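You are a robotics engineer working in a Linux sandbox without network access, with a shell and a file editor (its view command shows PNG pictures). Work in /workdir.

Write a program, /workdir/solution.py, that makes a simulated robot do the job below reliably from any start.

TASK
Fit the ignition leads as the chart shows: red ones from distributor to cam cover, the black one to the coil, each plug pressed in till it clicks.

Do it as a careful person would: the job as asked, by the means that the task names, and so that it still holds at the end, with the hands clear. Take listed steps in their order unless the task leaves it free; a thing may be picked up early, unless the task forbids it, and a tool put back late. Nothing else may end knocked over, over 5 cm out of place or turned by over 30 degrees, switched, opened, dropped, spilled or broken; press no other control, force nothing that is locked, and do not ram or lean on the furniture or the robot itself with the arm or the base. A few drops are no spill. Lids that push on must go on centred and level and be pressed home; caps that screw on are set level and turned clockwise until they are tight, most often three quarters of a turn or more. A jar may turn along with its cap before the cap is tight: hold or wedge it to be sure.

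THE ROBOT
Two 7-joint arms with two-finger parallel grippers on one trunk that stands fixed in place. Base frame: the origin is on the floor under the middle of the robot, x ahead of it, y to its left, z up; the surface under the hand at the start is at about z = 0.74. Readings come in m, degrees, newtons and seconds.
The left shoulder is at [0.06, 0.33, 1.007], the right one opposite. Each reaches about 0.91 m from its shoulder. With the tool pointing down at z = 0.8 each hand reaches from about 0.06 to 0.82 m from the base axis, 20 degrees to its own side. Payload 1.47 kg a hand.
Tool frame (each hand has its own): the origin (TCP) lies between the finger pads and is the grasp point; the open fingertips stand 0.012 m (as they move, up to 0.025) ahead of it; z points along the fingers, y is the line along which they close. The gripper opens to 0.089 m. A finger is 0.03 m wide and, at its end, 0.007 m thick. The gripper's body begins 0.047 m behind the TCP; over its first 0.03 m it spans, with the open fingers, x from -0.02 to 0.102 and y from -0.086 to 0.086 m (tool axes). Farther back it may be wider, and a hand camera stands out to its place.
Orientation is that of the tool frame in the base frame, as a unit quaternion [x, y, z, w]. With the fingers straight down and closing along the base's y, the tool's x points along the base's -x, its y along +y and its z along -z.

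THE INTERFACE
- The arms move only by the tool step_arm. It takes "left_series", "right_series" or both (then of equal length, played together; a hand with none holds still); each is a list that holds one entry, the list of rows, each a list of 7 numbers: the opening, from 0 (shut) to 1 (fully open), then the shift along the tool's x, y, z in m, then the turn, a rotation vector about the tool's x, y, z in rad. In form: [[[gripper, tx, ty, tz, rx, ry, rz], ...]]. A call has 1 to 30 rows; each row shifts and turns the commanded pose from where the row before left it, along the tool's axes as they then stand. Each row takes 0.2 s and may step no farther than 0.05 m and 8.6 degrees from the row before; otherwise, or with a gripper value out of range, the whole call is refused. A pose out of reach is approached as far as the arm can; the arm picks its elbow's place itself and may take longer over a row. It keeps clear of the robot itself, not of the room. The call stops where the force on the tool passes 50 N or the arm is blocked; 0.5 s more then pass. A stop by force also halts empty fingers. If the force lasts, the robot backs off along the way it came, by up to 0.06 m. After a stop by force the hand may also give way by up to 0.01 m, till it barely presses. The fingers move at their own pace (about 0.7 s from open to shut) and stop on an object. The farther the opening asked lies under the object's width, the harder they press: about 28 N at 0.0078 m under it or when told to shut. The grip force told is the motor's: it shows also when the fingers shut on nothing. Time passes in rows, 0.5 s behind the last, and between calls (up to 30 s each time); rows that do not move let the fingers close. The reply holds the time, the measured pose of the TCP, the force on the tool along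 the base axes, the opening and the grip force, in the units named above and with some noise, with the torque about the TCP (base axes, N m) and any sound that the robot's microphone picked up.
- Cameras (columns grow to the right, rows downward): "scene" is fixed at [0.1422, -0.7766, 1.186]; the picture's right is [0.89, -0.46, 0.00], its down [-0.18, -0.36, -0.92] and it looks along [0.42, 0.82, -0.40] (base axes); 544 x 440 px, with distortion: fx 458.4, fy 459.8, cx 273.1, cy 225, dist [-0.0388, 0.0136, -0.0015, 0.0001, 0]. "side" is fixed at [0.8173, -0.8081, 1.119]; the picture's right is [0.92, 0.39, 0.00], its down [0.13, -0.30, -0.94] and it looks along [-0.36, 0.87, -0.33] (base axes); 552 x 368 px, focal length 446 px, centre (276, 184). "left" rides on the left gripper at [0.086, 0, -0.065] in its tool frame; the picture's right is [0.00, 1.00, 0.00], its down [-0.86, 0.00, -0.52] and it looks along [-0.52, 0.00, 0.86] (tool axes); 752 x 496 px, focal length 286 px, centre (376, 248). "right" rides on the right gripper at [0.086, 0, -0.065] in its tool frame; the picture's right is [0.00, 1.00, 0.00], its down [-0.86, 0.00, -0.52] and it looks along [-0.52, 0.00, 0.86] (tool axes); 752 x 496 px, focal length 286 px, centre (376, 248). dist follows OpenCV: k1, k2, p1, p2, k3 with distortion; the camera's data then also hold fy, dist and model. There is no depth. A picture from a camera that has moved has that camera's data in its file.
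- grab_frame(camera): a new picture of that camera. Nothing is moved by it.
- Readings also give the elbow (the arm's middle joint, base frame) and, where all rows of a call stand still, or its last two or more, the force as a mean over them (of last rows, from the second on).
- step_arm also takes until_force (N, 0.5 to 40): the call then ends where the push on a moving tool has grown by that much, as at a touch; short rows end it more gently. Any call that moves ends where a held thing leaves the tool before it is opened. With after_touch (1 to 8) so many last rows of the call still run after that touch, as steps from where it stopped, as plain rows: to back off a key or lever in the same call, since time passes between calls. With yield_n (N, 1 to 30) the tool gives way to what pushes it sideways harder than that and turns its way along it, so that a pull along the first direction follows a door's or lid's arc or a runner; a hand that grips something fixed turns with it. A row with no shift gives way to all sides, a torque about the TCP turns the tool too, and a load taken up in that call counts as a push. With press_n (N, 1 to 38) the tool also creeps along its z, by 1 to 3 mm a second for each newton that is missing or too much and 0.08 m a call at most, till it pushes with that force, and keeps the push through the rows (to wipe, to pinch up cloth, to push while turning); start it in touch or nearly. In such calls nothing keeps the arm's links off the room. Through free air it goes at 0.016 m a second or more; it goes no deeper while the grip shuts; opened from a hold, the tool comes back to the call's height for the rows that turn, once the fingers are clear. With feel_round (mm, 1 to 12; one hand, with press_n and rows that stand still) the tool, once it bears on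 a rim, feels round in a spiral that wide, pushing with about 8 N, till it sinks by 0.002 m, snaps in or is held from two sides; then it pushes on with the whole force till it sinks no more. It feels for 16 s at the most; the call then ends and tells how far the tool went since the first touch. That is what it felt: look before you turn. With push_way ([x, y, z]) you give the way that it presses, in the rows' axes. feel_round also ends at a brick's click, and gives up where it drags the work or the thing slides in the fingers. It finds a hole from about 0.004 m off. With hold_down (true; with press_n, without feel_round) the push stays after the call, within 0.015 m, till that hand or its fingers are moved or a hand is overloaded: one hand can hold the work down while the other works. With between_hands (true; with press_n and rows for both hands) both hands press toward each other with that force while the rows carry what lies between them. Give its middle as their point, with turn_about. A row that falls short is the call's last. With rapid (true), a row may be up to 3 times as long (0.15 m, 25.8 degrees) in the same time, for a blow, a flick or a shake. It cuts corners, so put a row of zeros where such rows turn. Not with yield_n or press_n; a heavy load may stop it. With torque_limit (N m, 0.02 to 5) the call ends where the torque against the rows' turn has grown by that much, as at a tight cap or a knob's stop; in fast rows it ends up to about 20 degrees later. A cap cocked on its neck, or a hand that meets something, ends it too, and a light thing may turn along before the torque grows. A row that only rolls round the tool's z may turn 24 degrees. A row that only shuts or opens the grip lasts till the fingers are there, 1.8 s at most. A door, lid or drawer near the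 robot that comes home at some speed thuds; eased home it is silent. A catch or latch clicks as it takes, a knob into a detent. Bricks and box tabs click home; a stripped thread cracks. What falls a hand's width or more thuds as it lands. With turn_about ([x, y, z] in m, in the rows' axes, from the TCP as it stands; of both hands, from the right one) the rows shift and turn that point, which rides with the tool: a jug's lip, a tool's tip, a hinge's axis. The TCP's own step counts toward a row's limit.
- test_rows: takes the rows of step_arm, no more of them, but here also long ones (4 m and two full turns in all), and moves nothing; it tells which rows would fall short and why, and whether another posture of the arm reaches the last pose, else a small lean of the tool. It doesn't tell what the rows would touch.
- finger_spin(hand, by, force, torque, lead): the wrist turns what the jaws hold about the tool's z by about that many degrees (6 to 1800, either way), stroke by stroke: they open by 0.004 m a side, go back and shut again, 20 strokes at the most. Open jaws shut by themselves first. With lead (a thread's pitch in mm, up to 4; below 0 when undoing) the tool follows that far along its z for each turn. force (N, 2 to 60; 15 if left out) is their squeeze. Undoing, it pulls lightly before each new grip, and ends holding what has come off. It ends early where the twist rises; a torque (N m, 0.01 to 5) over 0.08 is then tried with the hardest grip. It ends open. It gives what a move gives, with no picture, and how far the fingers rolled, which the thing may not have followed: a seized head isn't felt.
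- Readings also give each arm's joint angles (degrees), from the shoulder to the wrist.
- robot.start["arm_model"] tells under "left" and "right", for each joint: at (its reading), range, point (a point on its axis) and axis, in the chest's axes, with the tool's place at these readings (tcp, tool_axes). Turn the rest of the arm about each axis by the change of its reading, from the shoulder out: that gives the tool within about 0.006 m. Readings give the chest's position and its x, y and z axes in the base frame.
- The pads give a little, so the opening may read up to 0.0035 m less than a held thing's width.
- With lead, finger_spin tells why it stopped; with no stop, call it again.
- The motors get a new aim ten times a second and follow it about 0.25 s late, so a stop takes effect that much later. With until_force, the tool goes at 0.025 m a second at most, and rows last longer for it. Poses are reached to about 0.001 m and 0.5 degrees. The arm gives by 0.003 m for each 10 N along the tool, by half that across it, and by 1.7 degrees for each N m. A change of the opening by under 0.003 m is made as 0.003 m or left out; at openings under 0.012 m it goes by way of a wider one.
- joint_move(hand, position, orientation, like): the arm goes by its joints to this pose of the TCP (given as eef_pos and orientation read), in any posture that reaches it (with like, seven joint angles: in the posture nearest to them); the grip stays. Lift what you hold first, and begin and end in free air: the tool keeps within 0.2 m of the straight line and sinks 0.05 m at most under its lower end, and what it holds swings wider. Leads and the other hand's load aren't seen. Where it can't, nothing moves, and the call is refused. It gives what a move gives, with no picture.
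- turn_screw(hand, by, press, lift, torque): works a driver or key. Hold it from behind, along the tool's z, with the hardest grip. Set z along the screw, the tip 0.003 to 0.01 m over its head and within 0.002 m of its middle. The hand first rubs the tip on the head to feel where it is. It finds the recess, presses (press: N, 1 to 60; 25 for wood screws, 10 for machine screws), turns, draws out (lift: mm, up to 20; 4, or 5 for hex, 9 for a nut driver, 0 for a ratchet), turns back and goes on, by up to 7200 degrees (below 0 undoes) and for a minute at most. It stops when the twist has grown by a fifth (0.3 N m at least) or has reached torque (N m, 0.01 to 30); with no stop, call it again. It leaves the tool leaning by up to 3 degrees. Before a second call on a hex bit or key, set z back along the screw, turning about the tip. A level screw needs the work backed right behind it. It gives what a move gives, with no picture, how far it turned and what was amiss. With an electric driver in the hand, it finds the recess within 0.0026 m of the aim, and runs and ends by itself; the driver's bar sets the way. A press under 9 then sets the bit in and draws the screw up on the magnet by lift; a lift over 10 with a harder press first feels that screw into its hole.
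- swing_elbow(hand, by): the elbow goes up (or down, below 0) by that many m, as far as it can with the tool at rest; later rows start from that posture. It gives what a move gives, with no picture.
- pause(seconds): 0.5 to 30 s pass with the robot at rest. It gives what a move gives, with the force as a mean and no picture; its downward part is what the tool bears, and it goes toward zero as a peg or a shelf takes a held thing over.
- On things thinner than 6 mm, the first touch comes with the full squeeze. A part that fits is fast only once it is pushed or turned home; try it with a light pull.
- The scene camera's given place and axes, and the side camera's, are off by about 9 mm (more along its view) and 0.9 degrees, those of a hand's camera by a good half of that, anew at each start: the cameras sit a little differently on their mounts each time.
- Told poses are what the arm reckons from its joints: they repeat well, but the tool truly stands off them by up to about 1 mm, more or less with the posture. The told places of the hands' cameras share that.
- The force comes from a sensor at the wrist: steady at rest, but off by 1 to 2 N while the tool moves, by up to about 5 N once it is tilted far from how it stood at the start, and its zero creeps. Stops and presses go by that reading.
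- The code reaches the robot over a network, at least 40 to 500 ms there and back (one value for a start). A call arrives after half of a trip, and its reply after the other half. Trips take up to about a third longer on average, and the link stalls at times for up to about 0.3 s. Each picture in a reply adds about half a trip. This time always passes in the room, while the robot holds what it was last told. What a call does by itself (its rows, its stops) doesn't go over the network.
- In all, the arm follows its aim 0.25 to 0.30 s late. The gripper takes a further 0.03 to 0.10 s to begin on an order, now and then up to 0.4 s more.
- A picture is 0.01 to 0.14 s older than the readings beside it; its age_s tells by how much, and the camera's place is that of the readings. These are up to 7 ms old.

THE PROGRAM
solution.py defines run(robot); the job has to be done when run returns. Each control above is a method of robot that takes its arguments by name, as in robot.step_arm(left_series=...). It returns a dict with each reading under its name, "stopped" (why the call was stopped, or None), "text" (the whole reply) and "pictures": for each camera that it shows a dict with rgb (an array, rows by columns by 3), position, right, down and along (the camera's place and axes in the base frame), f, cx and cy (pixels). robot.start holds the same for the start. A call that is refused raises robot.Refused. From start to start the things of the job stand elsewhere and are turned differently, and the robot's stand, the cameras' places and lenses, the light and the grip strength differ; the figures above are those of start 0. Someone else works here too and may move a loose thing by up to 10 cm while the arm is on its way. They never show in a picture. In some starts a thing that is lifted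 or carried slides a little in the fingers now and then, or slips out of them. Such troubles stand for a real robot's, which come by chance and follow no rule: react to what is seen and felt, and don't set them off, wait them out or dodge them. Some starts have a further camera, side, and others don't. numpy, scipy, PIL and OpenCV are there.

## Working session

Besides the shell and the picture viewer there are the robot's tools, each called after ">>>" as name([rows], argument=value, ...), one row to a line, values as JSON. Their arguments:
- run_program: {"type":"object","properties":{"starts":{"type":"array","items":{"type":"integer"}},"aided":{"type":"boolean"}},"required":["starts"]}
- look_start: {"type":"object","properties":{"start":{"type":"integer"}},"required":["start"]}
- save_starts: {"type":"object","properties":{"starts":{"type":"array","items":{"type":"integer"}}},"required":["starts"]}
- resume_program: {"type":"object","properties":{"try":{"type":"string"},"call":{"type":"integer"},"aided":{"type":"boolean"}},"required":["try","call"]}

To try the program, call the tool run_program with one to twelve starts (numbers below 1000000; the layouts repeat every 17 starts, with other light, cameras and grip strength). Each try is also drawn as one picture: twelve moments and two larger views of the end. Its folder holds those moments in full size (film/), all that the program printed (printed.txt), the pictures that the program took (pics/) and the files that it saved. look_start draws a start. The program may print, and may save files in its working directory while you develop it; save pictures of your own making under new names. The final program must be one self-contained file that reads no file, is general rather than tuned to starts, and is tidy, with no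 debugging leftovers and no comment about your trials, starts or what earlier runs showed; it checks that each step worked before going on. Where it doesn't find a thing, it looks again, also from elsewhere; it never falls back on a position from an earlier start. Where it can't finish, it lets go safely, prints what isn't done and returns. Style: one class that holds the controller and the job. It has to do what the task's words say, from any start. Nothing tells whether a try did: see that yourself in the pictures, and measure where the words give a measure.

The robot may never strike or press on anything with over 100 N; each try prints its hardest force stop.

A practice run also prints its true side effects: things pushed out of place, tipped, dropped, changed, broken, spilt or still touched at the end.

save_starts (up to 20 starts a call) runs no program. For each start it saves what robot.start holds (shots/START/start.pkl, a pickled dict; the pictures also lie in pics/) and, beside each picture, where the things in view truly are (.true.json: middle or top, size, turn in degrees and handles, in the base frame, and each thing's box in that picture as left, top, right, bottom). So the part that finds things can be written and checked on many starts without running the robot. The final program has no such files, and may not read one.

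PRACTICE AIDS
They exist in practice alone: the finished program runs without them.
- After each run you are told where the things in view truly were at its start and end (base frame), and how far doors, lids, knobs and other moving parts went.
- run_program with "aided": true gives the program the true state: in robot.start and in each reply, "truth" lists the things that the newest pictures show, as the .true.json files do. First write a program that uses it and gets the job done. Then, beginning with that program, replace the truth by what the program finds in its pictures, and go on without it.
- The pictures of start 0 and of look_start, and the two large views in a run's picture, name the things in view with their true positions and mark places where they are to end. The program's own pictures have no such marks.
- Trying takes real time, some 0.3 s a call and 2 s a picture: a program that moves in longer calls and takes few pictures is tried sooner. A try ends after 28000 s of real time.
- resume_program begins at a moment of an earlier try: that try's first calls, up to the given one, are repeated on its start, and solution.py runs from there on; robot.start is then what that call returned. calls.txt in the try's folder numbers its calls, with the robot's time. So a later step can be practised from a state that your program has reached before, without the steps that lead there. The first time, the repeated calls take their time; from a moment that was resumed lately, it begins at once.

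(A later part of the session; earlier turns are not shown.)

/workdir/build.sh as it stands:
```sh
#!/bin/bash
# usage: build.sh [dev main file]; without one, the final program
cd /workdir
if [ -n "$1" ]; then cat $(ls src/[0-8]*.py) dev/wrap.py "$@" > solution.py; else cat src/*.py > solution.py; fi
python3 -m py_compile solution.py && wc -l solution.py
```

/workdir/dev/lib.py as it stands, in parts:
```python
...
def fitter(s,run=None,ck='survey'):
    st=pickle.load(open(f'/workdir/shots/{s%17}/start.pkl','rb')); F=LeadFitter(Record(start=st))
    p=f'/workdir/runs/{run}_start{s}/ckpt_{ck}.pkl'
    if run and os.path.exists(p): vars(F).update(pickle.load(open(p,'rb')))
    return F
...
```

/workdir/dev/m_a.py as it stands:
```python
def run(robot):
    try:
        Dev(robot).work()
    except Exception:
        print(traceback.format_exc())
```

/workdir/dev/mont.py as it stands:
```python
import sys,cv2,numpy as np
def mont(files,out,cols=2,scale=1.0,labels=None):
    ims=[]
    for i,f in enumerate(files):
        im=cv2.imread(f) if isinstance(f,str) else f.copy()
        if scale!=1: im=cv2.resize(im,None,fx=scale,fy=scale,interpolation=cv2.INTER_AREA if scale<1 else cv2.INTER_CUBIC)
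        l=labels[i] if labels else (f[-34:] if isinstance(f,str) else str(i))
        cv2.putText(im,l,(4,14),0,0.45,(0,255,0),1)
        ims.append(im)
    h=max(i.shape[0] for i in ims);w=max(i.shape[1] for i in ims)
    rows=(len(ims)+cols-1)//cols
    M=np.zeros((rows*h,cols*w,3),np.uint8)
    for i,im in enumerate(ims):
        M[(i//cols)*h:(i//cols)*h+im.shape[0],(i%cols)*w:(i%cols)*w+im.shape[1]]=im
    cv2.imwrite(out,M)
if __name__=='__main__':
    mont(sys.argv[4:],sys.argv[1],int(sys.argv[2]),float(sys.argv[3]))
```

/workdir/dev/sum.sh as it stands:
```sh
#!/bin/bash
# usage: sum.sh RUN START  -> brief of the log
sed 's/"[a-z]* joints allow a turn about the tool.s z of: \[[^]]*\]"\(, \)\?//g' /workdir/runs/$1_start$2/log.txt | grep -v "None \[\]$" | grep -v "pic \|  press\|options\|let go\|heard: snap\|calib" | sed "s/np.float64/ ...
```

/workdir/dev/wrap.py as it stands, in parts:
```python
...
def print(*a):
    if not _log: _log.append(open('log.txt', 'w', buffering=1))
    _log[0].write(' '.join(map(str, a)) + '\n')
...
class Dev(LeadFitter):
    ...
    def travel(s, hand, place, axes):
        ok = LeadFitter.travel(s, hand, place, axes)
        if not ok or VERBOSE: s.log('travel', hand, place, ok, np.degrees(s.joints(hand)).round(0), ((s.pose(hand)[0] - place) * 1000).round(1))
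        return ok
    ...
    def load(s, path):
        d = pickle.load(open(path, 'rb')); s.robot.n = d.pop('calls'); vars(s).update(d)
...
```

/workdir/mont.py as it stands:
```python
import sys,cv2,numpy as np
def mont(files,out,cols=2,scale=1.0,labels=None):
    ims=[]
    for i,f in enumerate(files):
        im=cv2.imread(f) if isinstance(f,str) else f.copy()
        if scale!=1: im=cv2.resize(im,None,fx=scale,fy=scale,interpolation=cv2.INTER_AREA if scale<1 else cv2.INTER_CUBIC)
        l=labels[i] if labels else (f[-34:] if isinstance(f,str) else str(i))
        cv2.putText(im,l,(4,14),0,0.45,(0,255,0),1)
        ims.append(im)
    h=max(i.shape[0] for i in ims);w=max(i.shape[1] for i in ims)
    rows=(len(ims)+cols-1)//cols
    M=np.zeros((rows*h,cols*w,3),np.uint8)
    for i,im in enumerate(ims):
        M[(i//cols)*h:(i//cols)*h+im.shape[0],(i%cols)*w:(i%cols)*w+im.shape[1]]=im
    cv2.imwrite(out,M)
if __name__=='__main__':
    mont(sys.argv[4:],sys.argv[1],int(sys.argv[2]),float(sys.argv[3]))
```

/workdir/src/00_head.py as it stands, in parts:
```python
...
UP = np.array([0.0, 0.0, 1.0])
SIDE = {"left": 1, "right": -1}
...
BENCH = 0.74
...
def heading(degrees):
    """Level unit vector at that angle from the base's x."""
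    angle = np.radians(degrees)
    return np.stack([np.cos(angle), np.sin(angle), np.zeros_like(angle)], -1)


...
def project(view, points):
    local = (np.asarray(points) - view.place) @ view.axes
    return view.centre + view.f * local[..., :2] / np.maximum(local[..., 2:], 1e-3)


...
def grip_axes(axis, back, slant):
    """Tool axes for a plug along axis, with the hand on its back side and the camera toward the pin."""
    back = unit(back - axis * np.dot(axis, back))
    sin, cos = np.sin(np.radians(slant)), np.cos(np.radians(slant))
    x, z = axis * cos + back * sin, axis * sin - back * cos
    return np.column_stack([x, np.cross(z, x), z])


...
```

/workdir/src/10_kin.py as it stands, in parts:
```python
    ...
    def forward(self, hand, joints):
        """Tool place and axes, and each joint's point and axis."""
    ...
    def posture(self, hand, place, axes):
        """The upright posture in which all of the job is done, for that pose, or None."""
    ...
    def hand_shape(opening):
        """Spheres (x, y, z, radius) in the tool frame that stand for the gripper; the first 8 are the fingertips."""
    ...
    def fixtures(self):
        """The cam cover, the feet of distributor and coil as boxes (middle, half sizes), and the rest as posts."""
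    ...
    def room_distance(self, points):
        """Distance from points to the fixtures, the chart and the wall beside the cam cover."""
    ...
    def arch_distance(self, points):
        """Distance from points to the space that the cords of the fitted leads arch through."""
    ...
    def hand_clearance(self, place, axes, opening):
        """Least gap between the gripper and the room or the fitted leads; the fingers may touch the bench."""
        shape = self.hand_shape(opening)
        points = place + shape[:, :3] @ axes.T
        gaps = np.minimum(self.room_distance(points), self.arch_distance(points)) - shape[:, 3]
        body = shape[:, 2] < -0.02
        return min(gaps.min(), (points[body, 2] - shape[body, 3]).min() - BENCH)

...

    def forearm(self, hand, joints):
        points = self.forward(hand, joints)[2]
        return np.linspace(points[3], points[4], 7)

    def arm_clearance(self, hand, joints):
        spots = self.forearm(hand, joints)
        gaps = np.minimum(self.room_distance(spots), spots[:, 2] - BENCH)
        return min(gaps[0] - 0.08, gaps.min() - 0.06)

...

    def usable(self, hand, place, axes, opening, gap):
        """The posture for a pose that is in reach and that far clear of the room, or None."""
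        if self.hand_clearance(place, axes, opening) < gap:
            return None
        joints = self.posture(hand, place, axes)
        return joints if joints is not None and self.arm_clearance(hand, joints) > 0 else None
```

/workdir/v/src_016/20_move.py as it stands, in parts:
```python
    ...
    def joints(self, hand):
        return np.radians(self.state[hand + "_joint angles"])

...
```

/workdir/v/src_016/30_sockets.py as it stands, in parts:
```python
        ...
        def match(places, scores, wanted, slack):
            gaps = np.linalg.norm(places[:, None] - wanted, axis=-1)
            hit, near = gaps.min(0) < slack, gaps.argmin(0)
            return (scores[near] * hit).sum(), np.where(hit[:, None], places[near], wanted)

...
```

```bash
cd /workdir; for s in 50; do echo == $s; dev/sum.sh 017 $s 200 | grep -v "approach\|probe\|seat\|tilt" | awk '{print} /DRAG drag_best/{c++; if(c==2)exit}'; done
```

```text
== 50
[24 t=47] CHECKPOINT survey calls 24
[28 t=49] scan [(b,0.69,-0.33,-96),(r,0.6,-0.38,-96),(r,0.59,0.24,102),(r,0.63,0.39,96),(r,0.56,0.34,78),(r,0.55,-0.36,-96),(r,0.68,-0.23,-84),(r,0.53,-0.29,-96),(b,0.71,0.03,84)]
[28 t=49] DRAG drag_best lay_out right red [ 0.55 -0.36] -> [ 0.4  -1.16]
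[37 t=65] take right True [ 0.5476 -0.3422  0.7678] dz 2.6 open 0.027 lift 0.0 lean 40 cost 0.8 -> 0.016
[38 t=65]   watch [ 0.55 -0.34] [(r,0.59,0.24,102),(r,0.63,0.39,96),(r,0.56,0.34,78),(b,0.71,0.03,84)]
[40 t=67]   watch [ 0.56 -0.43] [(r,0.59,0.24,102),(r,0.63,0.39,96),(r,0.56,0.25,84),(r,0.55,0.18,102),(b,0.71,0.03,84)]
[42 t=70]   watch [ 0.56 -0.54] [(r,0.59,0.24,102),(r,0.63,0.39,102),(r,0.57,0.15,90),(b,0.71,0.03,84),(r,0.55,0.07,102)]
[42 t=70] DRAG take_back pull_free left red [0.57 0.15] -> [0.59 0.27]
[52 t=85] take left True [0.5766 0.1285 0.7731] dz 5.0 open 0.035 lift 0.0 lean 28 cost 2.44 -> 0.0124
   [53 t=86.7] step_arm stopped in row 1 (left hand): the held thing left the tool; the commanded pose is now the measured one [stopped in row 1 (left hand): the held thing left the tool; the commande
[56 t=90] DRAG failed
[60 t=96]   watch [ 0.56 -0.54] [(r,0.59,0.24,102),(r,0.63,0.39,96),(r,0.56,0.15,90),(r,0.55,0.07,102),(b,0.71,0.03,84)]
[60 t=96] DRAG take_back pull_free left red [0.56 0.15] -> [0.59 0.27]
[78 t=125] take left False [0.5755 0.1216 0.7731] dz 0.0 open 0.035 lift 0.0 lean 28 cost 3.14 -> 0.0348
[78 t=125] DRAG failed
[81 t=129]   watch [ 0.56 -0.54] [(r,0.59,0.24,102),(r,0.63,0.39,96),(r,0.56,0.15,90),(r,0.55,0.07,102),(b,0.71,0.03,84)]
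[81 t=129] DRAG take_back pull_free left red [0.56 0.15] -> [0.59 0.27]
[97 t=155] take left True [0.573  0.127  0.7736] dz 2.2 open 0.035 lift 0.0 lean 44 cost 4.11 -> 0.0168
   [98 t=161.9] step_arm stopped in row 7 (left hand): the arm was blocked (forearm on something outside); the commanded pose is now the measured one [the left forearm leant on something,up to 49 N,ha
   [100 t=164.9] step_arm None [the left forearm leant on something,up to 13 N,hardest press of base,trunk or arm so far: 41 N,stops so far: 1]
   [101 t=165.9] step_arm stopped in row 2 (left hand): the arm was blocked; the commanded pose is now the measured one [the left forearm leant on something,up to 16 N,hardest press of base,trunk or a
   [102 t=167.3] step_arm stopped in row 3 (left hand): the arm was blocked; the commanded pose is now the measured one [the left forearm leant on something,up to 36 N,hardest press of base,trunk or a
[102 t=167] travel left [0.6229 0.2858 1.0161] False [  -4.   49.    2.   71.   28.   94. -113.] [ -28.2  -55.7 -181. ]
   [103 t=168.5] step_arm None [hardest press of base,trunk or arm so far: 41 N,stops so far: 3]
   [104 t=171.8] joint_move None [hardest press of base,trunk or arm so far: 41 N,stops so far: 3]
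   [105 t=173.2] step_arm None [hardest press of base,trunk or arm so far: 41 N,stops so far: 3]
[106 t=173]   watch [ 0.56 -0.54] [(r,0.6,0.24,90),(r,0.58,0.25,84),(r,0.63,0.39,96),(r,0.55,0.07,102),(b,0.71,0.03,84)]
   [107 t=175.7] step_arm None [hardest press of base,trunk or arm so far: 41 N,stops so far: 3]
[108 t=176]   watch [ 0.52 -0.65] [(r,0.6,0.24,102),(r,0.63,0.39,96),(r,0.59,0.13,84),(b,0.71,0.03,84),(r,0.55,-0.05,108)]
[108 t=176] DRAG take_back pull_free left red [0.59 0.13] -> [0.59 0.26]
   [109 t=177.9] step_arm None [hardest press of base,trunk or arm so far: 41 N,stops so far: 3]
   [110 t=180.8] joint_move None [hardest press of base,trunk or arm so far: 41 N,stops so far: 3]
   [111 t=182.1] step_arm None [hardest press of base,trunk or arm so far: 41 N,stops so far: 3]
   [113 t=183.6] step_arm None [hardest press of base,trunk or arm so far: 41 N,stops so far: 3]
   [114 t=184.8] step_arm None [hardest press of base,trunk or arm so far: 41 N,stops so far: 3]
   [115 t=190.1] joint_move None [hardest press of base,trunk or arm so far: 41 N,stops so far: 3]
   [116 t=191.5] step_arm None [hardest press of base,trunk or arm so far: 41 N,stops so far: 3]
   [118 t=193.1] step_arm None [hardest press of base,trunk or arm so far: 41 N,stops so far: 3]
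   [119 t=194.5] step_arm None [hardest press of base,trunk or arm so far: 41 N,stops so far: 3]
   [120 t=199.9] joint_move None [hardest press of base,trunk or arm so far: 41 N,stops so far: 3]
   [121 t=201.3] step_arm None [hardest press of base,trunk or arm so far: 41 N,stops so far: 3]
   [123 t=204.1] step_arm None [hardest press of base,trunk or arm so far: 41 N,stops so far: 3]
   [124 t=205.8] step_arm None [hardest press of base,trunk or arm so far: 41 N,stops so far: 3]
   [125 t=206.8] step_arm None [hardest press of base,trunk or arm so far: 41 N,stops so far: 3]
   [126 t=207.7] step_arm None [hardest press of base,trunk or arm so far: 41 N,stops so far: 3]
   [127 t=208.7] step_arm None [hardest press of base,trunk or arm so far: 41 N,stops so far: 3]
   [129 t=212.2] step_arm None [hardest press of base,trunk or arm so far: 41 N,stops so far: 3]
   [130 t=213.4] step_arm None [hardest press of base,trunk or arm so far: 41 N,stops so far: 3]
[130 t=213] take left True [0.5929 0.1502 0.7646] dz 1.8 open 0.0125 lift 0.0 lean 0 cost 2.27 -> 0.0076
   [131 t=220.2] step_arm None [hardest press of base,trunk or arm so far: 41 N,stops so far: 3]
   [133 t=223.0] step_arm None [hardest press of base,trunk or arm so far: 41 N,stops so far: 3]
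   [134 t=224.2] step_arm None [hardest press of base,trunk or arm so far: 41 N,stops so far: 3]
   [135 t=227.0] joint_move None [hardest press of base,trunk or arm so far: 41 N,stops so far: 3]
   [136 t=228.3] step_arm None [hardest press of base,trunk or arm so far: 41 N,stops so far: 3]
[137 t=228]   watch [ 0.52 -0.66] [(r,0.59,0.26,90),(r,0.63,0.39,96),(b,0.71,0.03,84),(r,0.55,-0.05,96)]
   [138 t=230.7] step_arm None [hardest press of base,trunk or arm so far: 41 N,stops so far: 3]
[139 t=231]   watch [ 0.48 -0.77] [(r,0.6,0.24,96),(r,0.63,0.39,96),(r,0.58,0.14,90),(b,0.71,0.03,84),(r,0.53,-0.17,96)]
[139 t=231] DRAG take_back pull_free left red [0.58 0.14] -> [0.59 0.27]
   [140 t=233.0] step_arm None [hardest press of base,trunk or arm so far: 41 N,stops so far: 3]
   [141 t=236.2] joint_move None [hardest press of base,trunk or arm so far: 41 N,stops so far: 3]
   [143 t=238.5] step_arm None [hardest press of base,trunk or arm so far: 41 N,stops so far: 3]
   [144 t=239.7] step_arm None [hardest press of base,trunk or arm so far: 41 N,stops so far: 3]
   [145 t=240.7] step_arm None [hardest press of base,trunk or arm so far: 41 N,stops so far: 3]
   [146 t=241.7] step_arm None [hardest press of base,trunk or arm so far: 41 N,stops so far: 3]
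   [147 t=242.7] step_arm None [hardest press of base,trunk or arm so far: 41 N,stops so far: 3]
   [149 t=246.2] step_arm None [hardest press of base,trunk or arm so far: 41 N,stops so far: 3]
   [150 t=247.4] step_arm None [hardest press of base,trunk or arm so far: 41 N,stops so far: 3]
[150 t=247] take left True [0.5842 0.1236 0.7709] dz 1.9 open 0.035 lift 0.0 lean 41 cost 2.28 -> 0.0172
   [151 t=254.1] step_arm None [hardest press of base,trunk or arm so far: 41 N,stops so far: 3]
   [153 t=256.8] step_arm None [hardest press of base,trunk or arm so far: 41 N,stops so far: 3]
   [154 t=258.0] step_arm None [hardest press of base,trunk or arm so far: 41 N,stops so far: 3]
   [155 t=261.4] joint_move None [hardest press of base,trunk or arm so far: 41 N,stops so far: 3]
   [156 t=262.8] step_arm None [hardest press of base,trunk or arm so far: 41 N,stops so far: 3]
[157 t=263]   watch [ 0.48 -0.77] [(r,0.6,0.24,96),(r,0.58,0.26,96),(r,0.63,0.39,96),(b,0.71,0.03,84)]
   [158 t=265.1] step_arm None [hardest press of base,trunk or arm so far: 41 N,stops so far: 3]
[159 t=265]   watch [ 0.45 -0.89] [(r,0.6,0.24,96),(r,0.63,0.39,96),(r,0.58,0.22,84),(b,0.71,0.03,84)]
   [160 t=267.4] step_arm None [hardest press of base,trunk or arm so far: 41 N,stops so far: 3]
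[161 t=267]   watch [ 0.42 -1.  ] [(r,0.6,0.24,96),(r,0.63,0.39,96),(r,0.58,0.21,84),(b,0.71,0.03,84)]
   [162 t=269.5] step_arm None [hardest press of base,trunk or arm so far: 41 N,stops so far: 3]
[163 t=270]   watch [ 0.4 -1.1] [(r,0.6,0.24,96),(r,0.63,0.39,96),(r,0.58,0.22,84),(b,0.71,0.03,84)]
   [164 t=271.6] step_arm None [hardest press of base,trunk or arm so far: 41 N,stops so far: 3]
   [165 t=272.8] step_arm None [hardest press of base,trunk or arm so far: 41 N,stops so far: 3]
   [166 t=274.1] step_arm None [hardest press of base,trunk or arm so far: 41 N,stops so far: 3]
   [167 t=276.3] joint_move None [hardest press of base,trunk or arm so far: 41 N,stops so far: 3]
   [168 t=277.6] step_arm None [hardest press of base,trunk or arm so far: 41 N,stops so far: 3]
   [171 t=280.1] step_arm None [hardest press of base,trunk or arm so far: 41 N,stops so far: 3]
[172 t=280] scan [(b,0.69,-0.33,-96),(r,0.6,-0.38,-96),(r,0.6,0.24,96),(r,0.63,0.39,96),(r,0.58,0.22,90),(r,0.53,-0.41,-90),(r,0.67,-0.23,-90),(r,0.48,-0.49,78),(b,0.71,0.03,84)]
[172 t=280] DRAG drag_best lay_out right red [ 0.53 -0.41] -> [ 0.51 -1.05]
```

```bash
cd /workdir; grep -l "leant\|blocked" runs/01[4-7]*/log.txt; grep "leant" runs/017_start50/log.txt | cut -c1-420; sed -n '96,104p' runs/017_start50/calls.txt | cut -c1-300; ls runs/017_start50/film; cat > dev/t24.py <<'E'
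exec(open('/workdir/dev/lib.py').read())
F=fitter(50,'017')
j=np.radians([-4,49,2,71,28,94,-113])
p,a,pts,ax=F.forward('left',j); print(p,a); print(pts); print(ax)
print(F.arm_clearance('left',j),F.hand_clearance(p,a,0.016)); print(F.room_distance(F.forearm('left',j))); print(F.fixtures()[0][0])
E
python3 dev/t24.py
```

```text
runs/017_start50/log.txt
   [98 t=161.9] step_arm stopped in row 7 (left hand): the arm was blocked (forearm on something outside); the commanded pose is now the measured one ['the left forearm leant on something, up to 49 N', 'hardest press of base, trunk or arm so far: 41 N', 'stops so far: 1', 'stopped in row 7 (left hand): the arm was blocked (forearm on something outside); the commanded pose is now the measured one']
   [100 t=164.9] step_arm None ['the left forearm leant on something, up to 13 N', 'hardest press of base, trunk or arm so far: 41 N', 'stops so far: 1']
   [101 t=165.9] step_arm stopped in row 2 (left hand): the arm was blocked; the commanded pose is now the measured one ['the left forearm leant on something, up to 16 N', 'hardest press of base, trunk or arm so far: 41 N', 'stops so far: 2', 'stopped in row 2 (left hand): the arm was blocked; the commanded pose is now the measured one']
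   [102 t=167.3] step_arm stopped in row 3 (left hand): the arm was blocked; the commanded pose is now the measured one ['the left forearm leant on something, up to 36 N', 'hardest press of base, trunk or arm so far: 41 N', 'stops so far: 3', 'stopped in row 3 (left hand): the arm was blocked; the commanded pose is now the measured one']
96 153.3 s step_arm
97 154.8 s step_arm
98 161.9 s step_arm
99 163.5 s step_arm
100 164.9 s step_arm
101 165.9 s step_arm
102 167.3 s step_arm
103 168.5 s step_arm
104 171.8 s joint_move
00_0s.png
01_41s.png
02_89s.png
03_132s.png
04_220s.png
05_308s.png
06_474s.png
07_649s.png
08_801s.png
09_940s.png
10_1158s.png
11_1295s.png
[0.596  0.2326 0.8371] [[-0.0725 -0.876  -0.4769]
 [-0.7885  0.3431 -0.5104]
 [ 0.6107  0.339  -0.7156]]
[[0.06   0.33   1.0069]
 [0.06   0.33   1.0069]
 [0.2805 0.3455 1.1991]
 [0.315  0.3461 1.1596]
 [0.6502 0.3592 1.0556]
 [0.6502 0.3592 1.0556]
 [0.6674 0.3091 0.9443]]
[[ 0.      0.     -1.    ]
 [-0.07    0.9975  0.    ]
 [-0.7528 -0.0529 -0.6561]
 [-0.0472  0.9985 -0.0263]
 [-0.8659 -0.0278  0.4995]
 [-0.2755  0.8599 -0.4298]
 [ 0.4769  0.5104  0.7156]]
0.027983924824528716 0.03909990281287587
[0.1487 0.1442 0.1303 0.1173 0.1055 0.0956 0.088 ]
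(array([0.4689, 0.1701, 0.782 ]), (0.057, 0.167, 0.05))
```

```bash
cd /workdir; cat > dev/t25.py <<'E'
exec(open('/workdir/dev/lib.py').read())
import re
rows=[]
for d in sorted(glob.glob('runs/017_start*')):
    run,s=re.match(r'runs/(\d+)_start(\d+)',d).groups(); s=int(s); F=fitter(s,run,'S1'); F.fitted=[]
    for p in sorted(glob.glob(d+'/view_*.pkl')):
        v=pickle.load(open(p,'rb')); h=v['hand']; pl,ax=v['pose']
        for dz in (0,-0.05):
            if dz and pl[2]>0.87: continue
            j=F.posture(h,pl+dz*UP,ax)
            if j is None: continue
            _,_,pts,tu=F.forward(h,j)
            g=[min((np.minimum(F.room_distance(q),q[:,2]-BENCH)-0.042)) for sg in (1,-1) for q in [pts[4]+sg*0.065*tu[5]+np.outer((0,0.05,0.1),tu[4])]]
            rows.append((min(g),g,s,h,p[-7:-4],dz,v['caller'][-3:],pl.round(2)))
rows.sort(key=lambda r:r[0])
for r in rows[:25]: print(np.round(r[1],3),*r[2:])
E
python3 dev/t25.py; python3 mont.py v/m.png 2 1.0 runs/017_start50/film/02_89s.png runs/017_start50/film/03_132s.png
```

```text
[-0.035  0.084] 50 right 076 -0.05 ['pick_up', 'measure_tilt', 'measure_tilt'] [ 0.64 -0.18  0.81]
[-0.033  0.088] 40 right 094 -0.05 ['pick_up', 'measure_tilt', 'measure_tilt'] [ 0.56 -0.23  0.81]
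[-0.032  0.087] 40 right 141 -0.05 ['pick_up', 'measure_tilt', 'measure_tilt'] [ 0.56 -0.22  0.81]
[-0.031  0.095] 40 right 161 -0.05 ['pick_up', 'measure_tilt', 'measure_tilt'] [ 0.57 -0.23  0.81]
[-0.031  0.098] 39 right 082 -0.05 ['pick_up', 'measure_tilt', 'measure_tilt'] [ 0.59 -0.22  0.81]
[-0.029  0.089] 43 right 095 -0.05 ['pick_up', 'measure_tilt', 'measure_tilt'] [ 0.58 -0.18  0.81]
[-0.029  0.092] 36 right 082 -0.05 ['pick_up', 'measure_tilt', 'measure_tilt'] [ 0.6  -0.18  0.81]
[-0.029  0.095] 36 right 158 -0.05 ['pick_up', 'measure_tilt', 'measure_tilt'] [ 0.57 -0.18  0.81]
[-0.029  0.085] 43 right 135 -0.05 ['pick_up', 'measure_tilt', 'measure_tilt'] [ 0.57 -0.18  0.81]
[-0.027  0.086] 36 right 139 -0.05 ['pick_up', 'measure_tilt', 'measure_tilt'] [ 0.58 -0.18  0.81]
[-0.027  0.09 ] 50 right 096 -0.05 ['pick_up', 'measure_tilt', 'measure_tilt'] [ 0.58 -0.23  0.81]
[-0.026  0.09 ] 39 right 101 -0.05 ['pick_up', 'measure_tilt', 'measure_tilt'] [ 0.58 -0.23  0.81]
[-0.021  0.09 ] 50 right 144 -0.05 ['pick_up', 'measure_tilt', 'measure_tilt'] [ 0.58 -0.24  0.81]
[-0.021  0.085] 39 right 141 -0.05 ['pick_up', 'measure_tilt', 'measure_tilt'] [ 0.58 -0.23  0.81]
[-0.02   0.069] 36 right 101 -0.05 ['pick_up', 'measure_tilt', 'measure_tilt'] [ 0.58 -0.18  0.81]
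[-0.02   0.109] 43 right 152 -0.05 ['pick_up', 'approach', 'approach'] [ 0.58 -0.18  0.82]
[ 0.037 -0.019] 41 right 101 -0.05 ['pick_up', 'measure_tilt', 'measure_tilt'] [ 0.6  -0.24  0.81]
[-0.019  0.098] 49 right 099 -0.05 ['pick_up', 'measure_tilt', 'measure_tilt'] [ 0.56 -0.18  0.81]
[ 0.03  -0.019] 41 right 211 -0.05 ['pick_up', 'measure_tilt', 'measure_tilt'] [ 0.63 -0.22  0.81]
[ 0.05  -0.019] 35 right 119 -0.05 ['pick_up', 'measure_tilt', 'measure_tilt'] [ 0.58 -0.1   0.81]
[-0.018  0.094] 43 right 075 -0.05 ['pick_up', 'measure_tilt', 'measure_tilt'] [ 0.6  -0.19  0.81]
[ 0.056 -0.018] 35 right 099 -0.05 ['pick_up', 'measure_tilt', 'measure_tilt'] [ 0.55 -0.24  0.81]
[-0.015  0.112] 35 right 160 -0.05 ['pick_up', 'measure_tilt', 'measure_tilt'] [ 0.49 -0.23  0.81]
[-0.014  0.102] 41 right 212 -0.05 ['pick_up', 'measure_tilt', 'measure_tilt'] [ 0.58 -0.22  0.81]
[ 0.062 -0.013] 35 right 139 -0.05 ['pick_up', 'measure_tilt', 'measure_tilt'] [ 0.54 -0.23  0.81]
```

View /workdir/v/m.png

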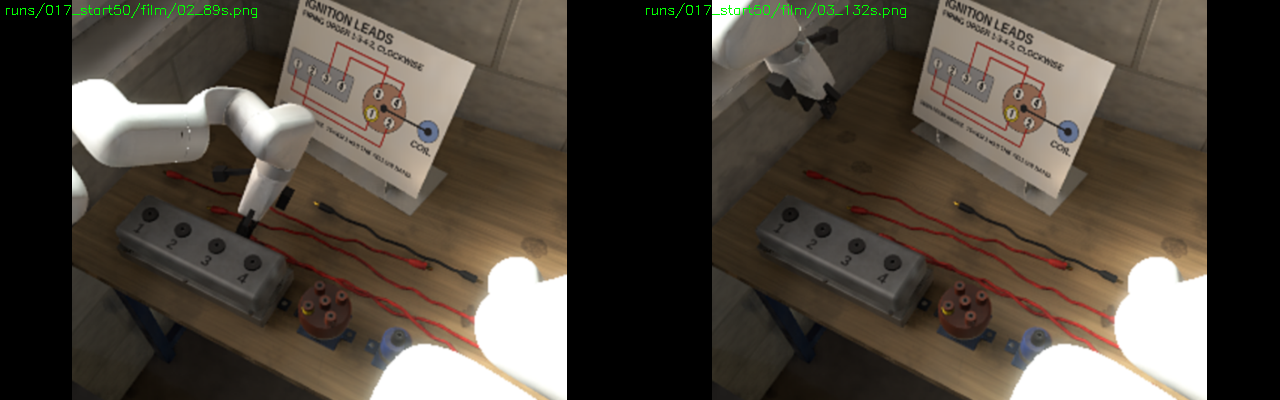

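```bash
cd /workdir; cat > dev/m_c.py <<'E'
def run(robot):
    F = Dev(robot); out = []
    try:
        for k, (hand, place, axes) in enumerate([
            ('right', (0.55, -0.15, 0.92), grip_axes(heading(180), UP, 0)),
            ('right', (0.55, -0.25, 0.92), grip_axes(heading(-90), UP, 57)),
            ('right', (0.4, -0.5, 1.05), grip_axes(heading(180), UP, 0)),
            ('left', (0.55, 0.1, 0.92), grip_axes(heading(180), UP, 0)),
            ('left', (0.58, 0.1, 0.92), grip_axes(heading(90), UP, 57)),
            ]):
            print(F.travel(hand, np.array(place), axes))
            if k == 2: continue
            for cam in ('scene', 'side'):
                p = F.robot.grab_frame(camera=cam)['pictures'][cam]
                out.append((hand, F.joints(hand), dict(p)))
        pickle.dump(out, open('arm.pkl', 'wb'))
    except Exception:
        print(traceback.format_exc())
E
./build.sh dev/m_c.py
```

```text
1521 solution.py
```

>>> run_program(starts=[0], aided=true)

```text
start 0: the program ran to its end; ended at 23 s after 13 calls; force stops 0; side effects: none; picture: runs/018_start0/film.png
truly, at the start (base frame, m): red ignition lead middle [0.649, -0.08, 0.755]; red plug middle [0.743, 0.207, 0.749], turned 164.0 degrees; red plug middle [0.575, -0.374, 0.748], turned -12.0 degrees; red ignition lead middle [0.547, 0.122, 0.744]; red plug middle [0.521, 0.424, 0.748], turned -2.0 degrees; red plug middle [0.572, -0.18, 0.748], turned 2.0 degrees; red ignition lead middle [0.532, 0.038, 0.744]; red plug middle [0.5, 0.339, 0.748], turned -141.0 degrees; red plug middle [0.562, -0.263, 0.748], turned -2.0 degrees; red ignition lead middle [0.634, 0.027, 0.744]; red plug middle [0.641, 0.329, 0.748], turned 175.0 degrees;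 red plug middle [0.632, -0.277, 0.748], turned 0.0 degrees; black ignition lead middle [0.705, -0.1, 0.744]; black plug middle [0.688, 0.072, 0.748], turned -174.0 degrees; black plug middle [0.724, -0.272, 0.748], turned 4.0 degrees
truly, at the end (base frame, m): red ignition lead middle [0.649, -0.08, 0.755]; red plug middle [0.743, 0.207, 0.749], turned 164.0 degrees; red plug middle [0.575, -0.374, 0.748], turned -12.0 degrees; red ignition lead middle [0.547, 0.122, 0.744]; red plug middle [0.521, 0.424, 0.748], turned -2.0 degrees; red plug middle [0.572, -0.18, 0.748], turned 2.0 degrees; red ignition lead middle [0.532, 0.038, 0.744]; red plug middle [0.5, 0.339, 0.748], turned -141.0 degrees; red plug middle [0.562, -0.263, 0.748], turned -2.0 degrees; red ignition lead middle [0.634, 0.027, 0.744]; red plug middle [0.641, 0.329, 0.748], turned 175.0 degrees; red plug middle [0.632, -0.277, 0.748], turned 0.0 degrees; black ignition lead middle [0.705, -0.1, 0.744]; black plug middle [0.688, 0.072, 0.748], turned -174.0 degrees; black plug middle [0.724, -0.272, 0.748], turned 4.0 degrees; ignition chart middle [0.873, -0.074, 0.904], turned -79.0 degrees
```

```bash
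cd /workdir; ./build.sh dev/m_a.py; cat runs/018_start0/log.txt | cut -c1-200; cat > dev/t26.py <<'E'
exec(open('/workdir/dev/lib.py').read())
F=fitter(0); fs=[]
for k,(h,j,p) in enumerate(pickle.load(open('runs/018_start0/arm.pkl','rb'))):
    v=Record(place=np.array(p['position']),axes=np.column_stack([p[q] for q in ('right','down','along')]),f=p['f'],centre=np.array([p['cx'],p['cy']]))
    im=np.ascontiguousarray(p['rgb'][...,::-1]); im=(255*(im/255.)**1.6).astype(np.uint8)
    pl,ax,pts,tu=F.forward(h,j)
    def circ(c,r,col): 
        cv2.circle(im,tuple(project(v,c).round().astype(int).tolist()),int(r*v.f/((c-v.place)@v.axes[:,2])),col,1)
    if hasattr(F,'arm_shape'):
        for c in F.arm_shape(h,j): circ(c[:3],c[3],(0,0,255))
    else:
      for c in F.forearm(h,j): circ(c,0.06,(0,200,0))
      for t in (0,0.1): circ(pts[4]+0.065*tu[5]+t*tu[4],0.042,(0,0,255)); circ(pts[4]-0.065*tu[5]+t*tu[4],0.042,(255,0,0))
    for c in F.hand_shape(0.089)[-14:]: circ(pl+ax@c[:3],c[3],(0,255,255))
    cv2.imwrite(f'v/arm{k}.png',im); fs.append(f'v/arm{k}.png'); print(h,np.degrees(j).round())
E
python3 dev/t26.py; python3 mont.py v/m.png 3 0.9 v/arm[0-7].png
```

```text
1508 solution.py
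True
True
True
True
True
right [  21.   12.   -0.  109.    0.   58. -160.]
right [  21.   12.   -0.  109.    0.   58. -160.]
right [ 32.  28.  -2.  98. -46.  91. 136.]
right [ 32.  28.  -2.  98. -46.  91. 136.]
left [  25.   16.    0.  104.   -0.   60. -155.]
left [  25.   16.    0.  104.   -0.   60. -155.]
left [ 43.  54.  -3.  55. -40. 110. 130.]
left [ 43.  54.  -3.  55. -40. 110. 130.]
```

View /workdir/v/m.png

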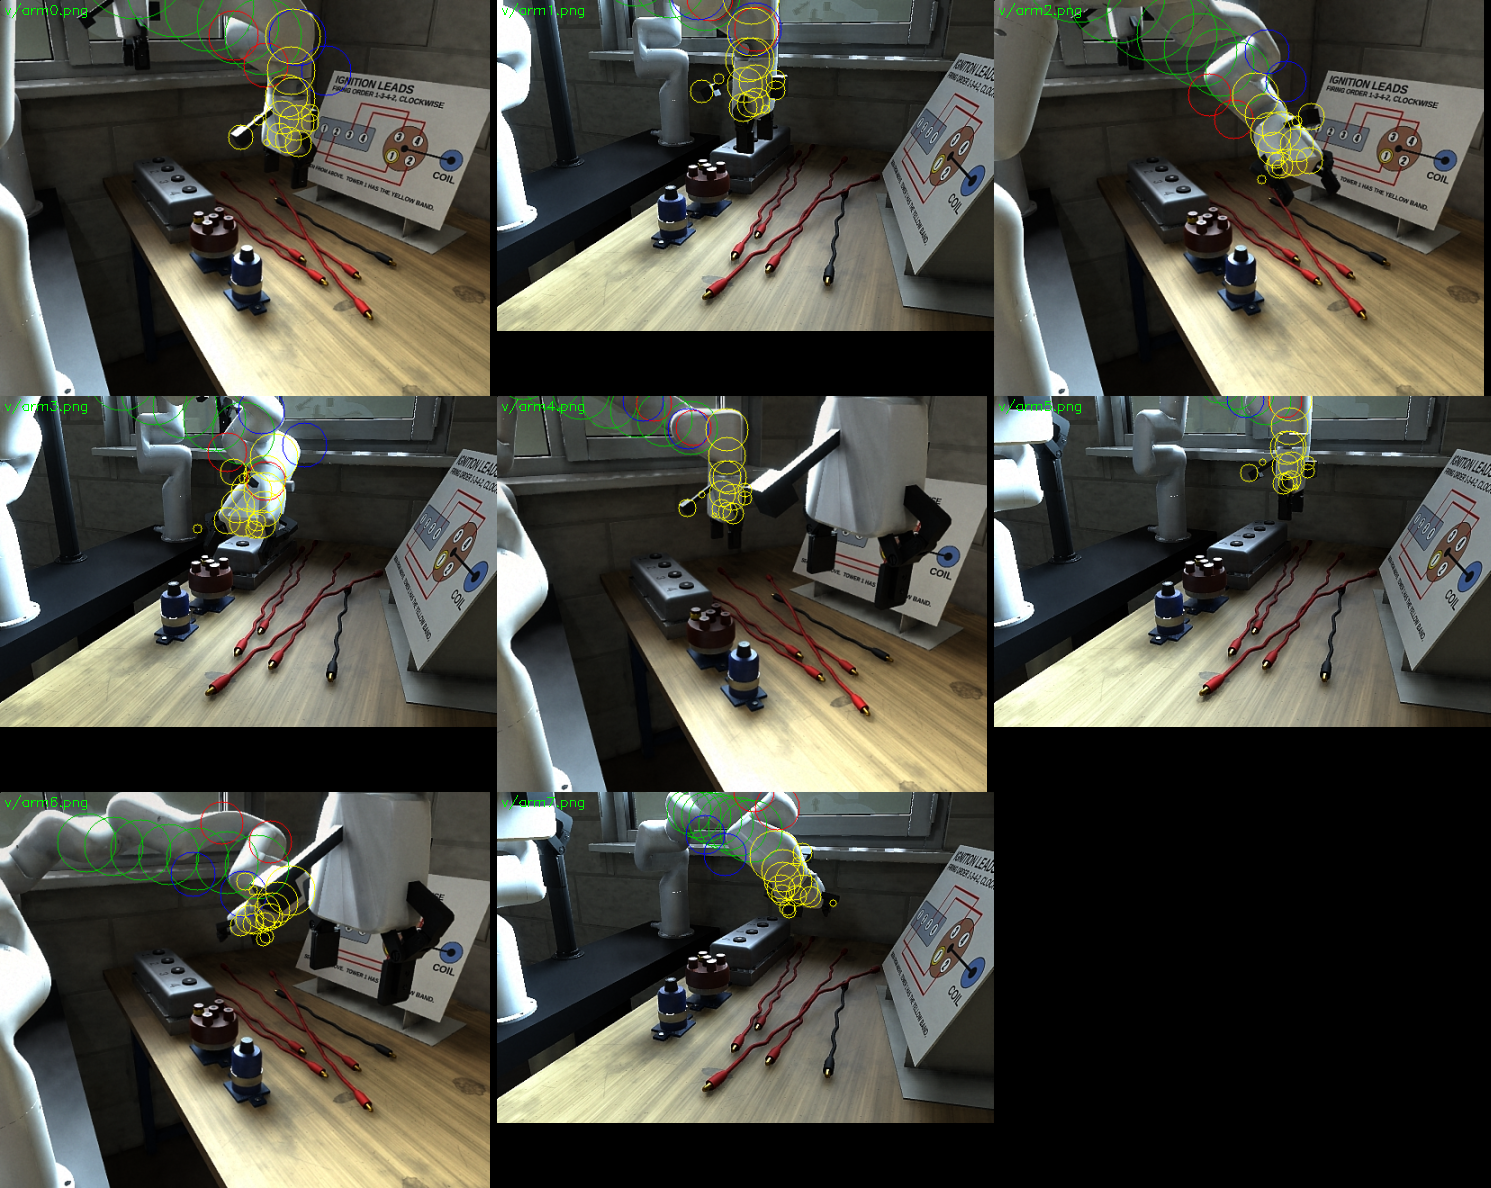

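```bash
cd /workdir; python3 - <<'E'
p='src/10_kin.py'; s=open(p).read()
a=s.index('    def forearm(self'); b=s.index('    def usable(')
s=s[:a]+'''    def arm_shape(self, hand, joints):
        """Spheres (x, y, z, radius) for elbow, forearm and wrist; the wrist's housing stands out to the arm's own side."""
        _, _, points, axes = self.forward(hand, joints)
        elbow, wrist, back, out = points[3], points[4], axes[4], SIDE[hand] * axes[5]
        spheres = [(*elbow, 0.08), (*(wrist + 0.3 * back), 0.06)]
        spheres += [(*(elbow + (wrist - elbow) * share), 0.055) for share in (0.2, 0.4, 0.6)]
        spheres += [(*(wrist + behind * back + aside * out), 0.046)
                    for behind, aside in ((0.2, 0), (0.14, 0), (0.07, 0), (0, 0), (0.1, 0.05), (0.05, 0.06), (0, 0.06))]
        return np.array(spheres)

    def arm_clearance(self, hand, joints):
        spheres = self.arm_shape(hand, joints)
        return (np.minimum(self.room_distance(spheres[:, :3]), spheres[:, 2] - BENCH) - spheres[:, 3]).min() - 0.012

    def arch_touch(self, hand, joints):
        """How far the forearm dips into the arches, which give way to it."""
        spheres = self.arm_shape(hand, joints)[1:]
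        return max((spheres[:, 3] - self.arch_distance(spheres[:, :3])).max(), 0.0)

'''+s[b:]
open(p,'w').write(s)
E
python3 dev/t26.py >/dev/null; python3 - <<'E'
import cv2,numpy as np
ims=[cv2.imread('/workdir/v/arm%d.png'%k)[y:y+200,x:x+330] for k,x,y in ((2,60,0),(3,130,0),(6,20,0),(7,130,0))]
cv2.imwrite('/workdir/v/m.png',cv2.resize(np.vstack([np.hstack(ims[:2]),np.hstack(ims[2:])]),None,fx=2,fy=2))
E
```

```text
(no output)
```

View /workdir/v/m.png

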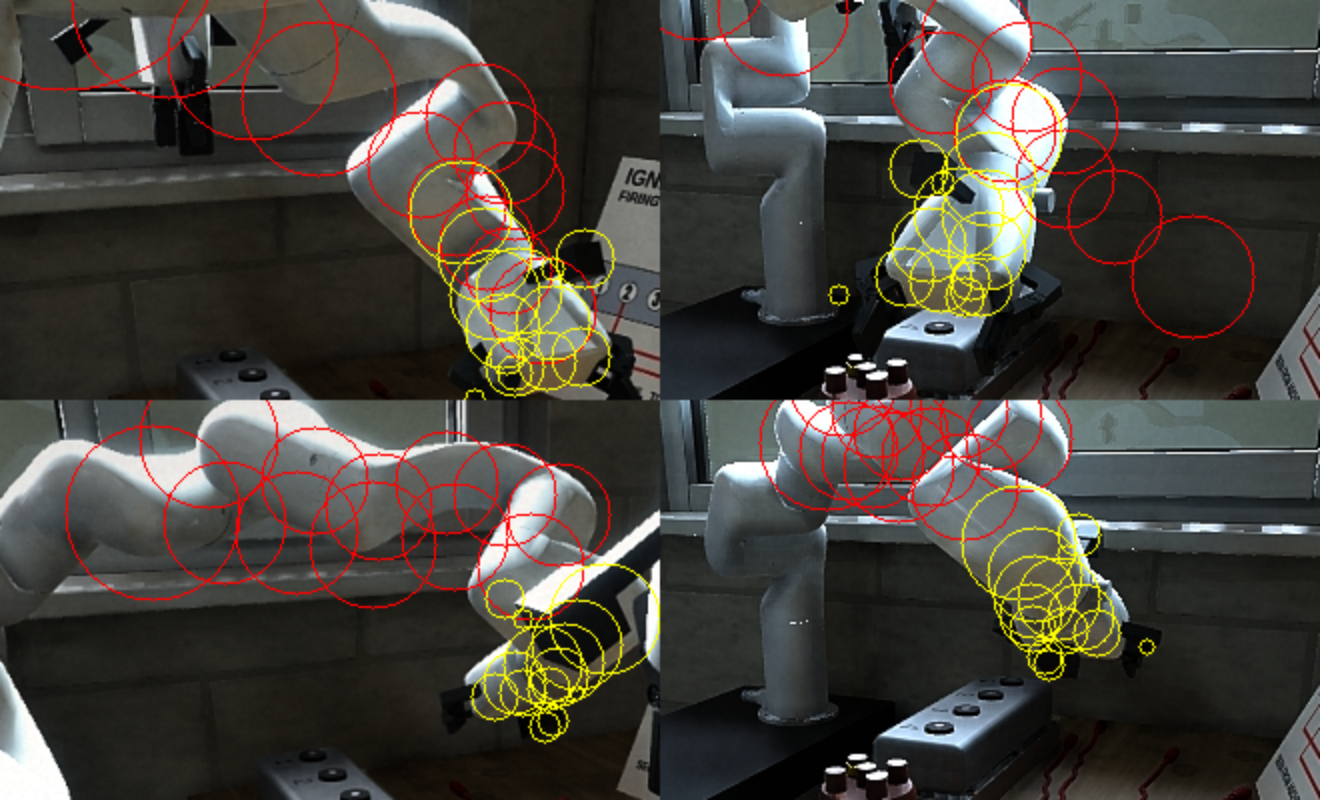

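```bash
cd /workdir; ls; ls src dev; wc -l src/*; cat build.sh
```

```text
__pycache__
build.sh
crop.py
dev
mont.py
pics
runs
shots
solution.py
src
start0
v
dev:
base.py
e1.py
e2.py
e3.py
e4.py
e5.py
kin.py
lib.py
m_a.py
m_b.py
m_c.py
m_survey.py
mont.py
rows.pkl
sum.sh
t1.py
t10.py
t11.py
t12.py
t13.py
t14.py
t15.py
t16.py
t17.py
t18.py
t19.py
t2.py
t20.py
t21.py
t22.py
t23.py
t24.py
t25.py
t26.py
t3.py
t4.py
t5.py
t6.py
t7.py
t8.py
t9.py
tri.py
wrap.py

src:
00_head.py
10_kin.py
20_move.py
30_sockets.py
35_survey.py
40_leads.py
50_drag.py
60_insert.py
70_job.py
90_run.py
  167 src/00_head.py
  150 src/10_kin.py
  126 src/20_move.py
  173 src/30_sockets.py
   56 src/35_survey.py
  150 src/40_leads.py
  198 src/50_drag.py
  133 src/60_insert.py
  234 src/70_job.py
    4 src/90_run.py
 1391 total
#!/bin/bash
# usage: build.sh [dev main file]; without one, the final program
cd /workdir
if [ -n "$1" ]; then cat $(ls src/[0-8]*.py) dev/wrap.py "$@" > solution.py; else cat src/*.py > solution.py; fi
python3 -m py_compile solution.py && wc -l solution.py
```

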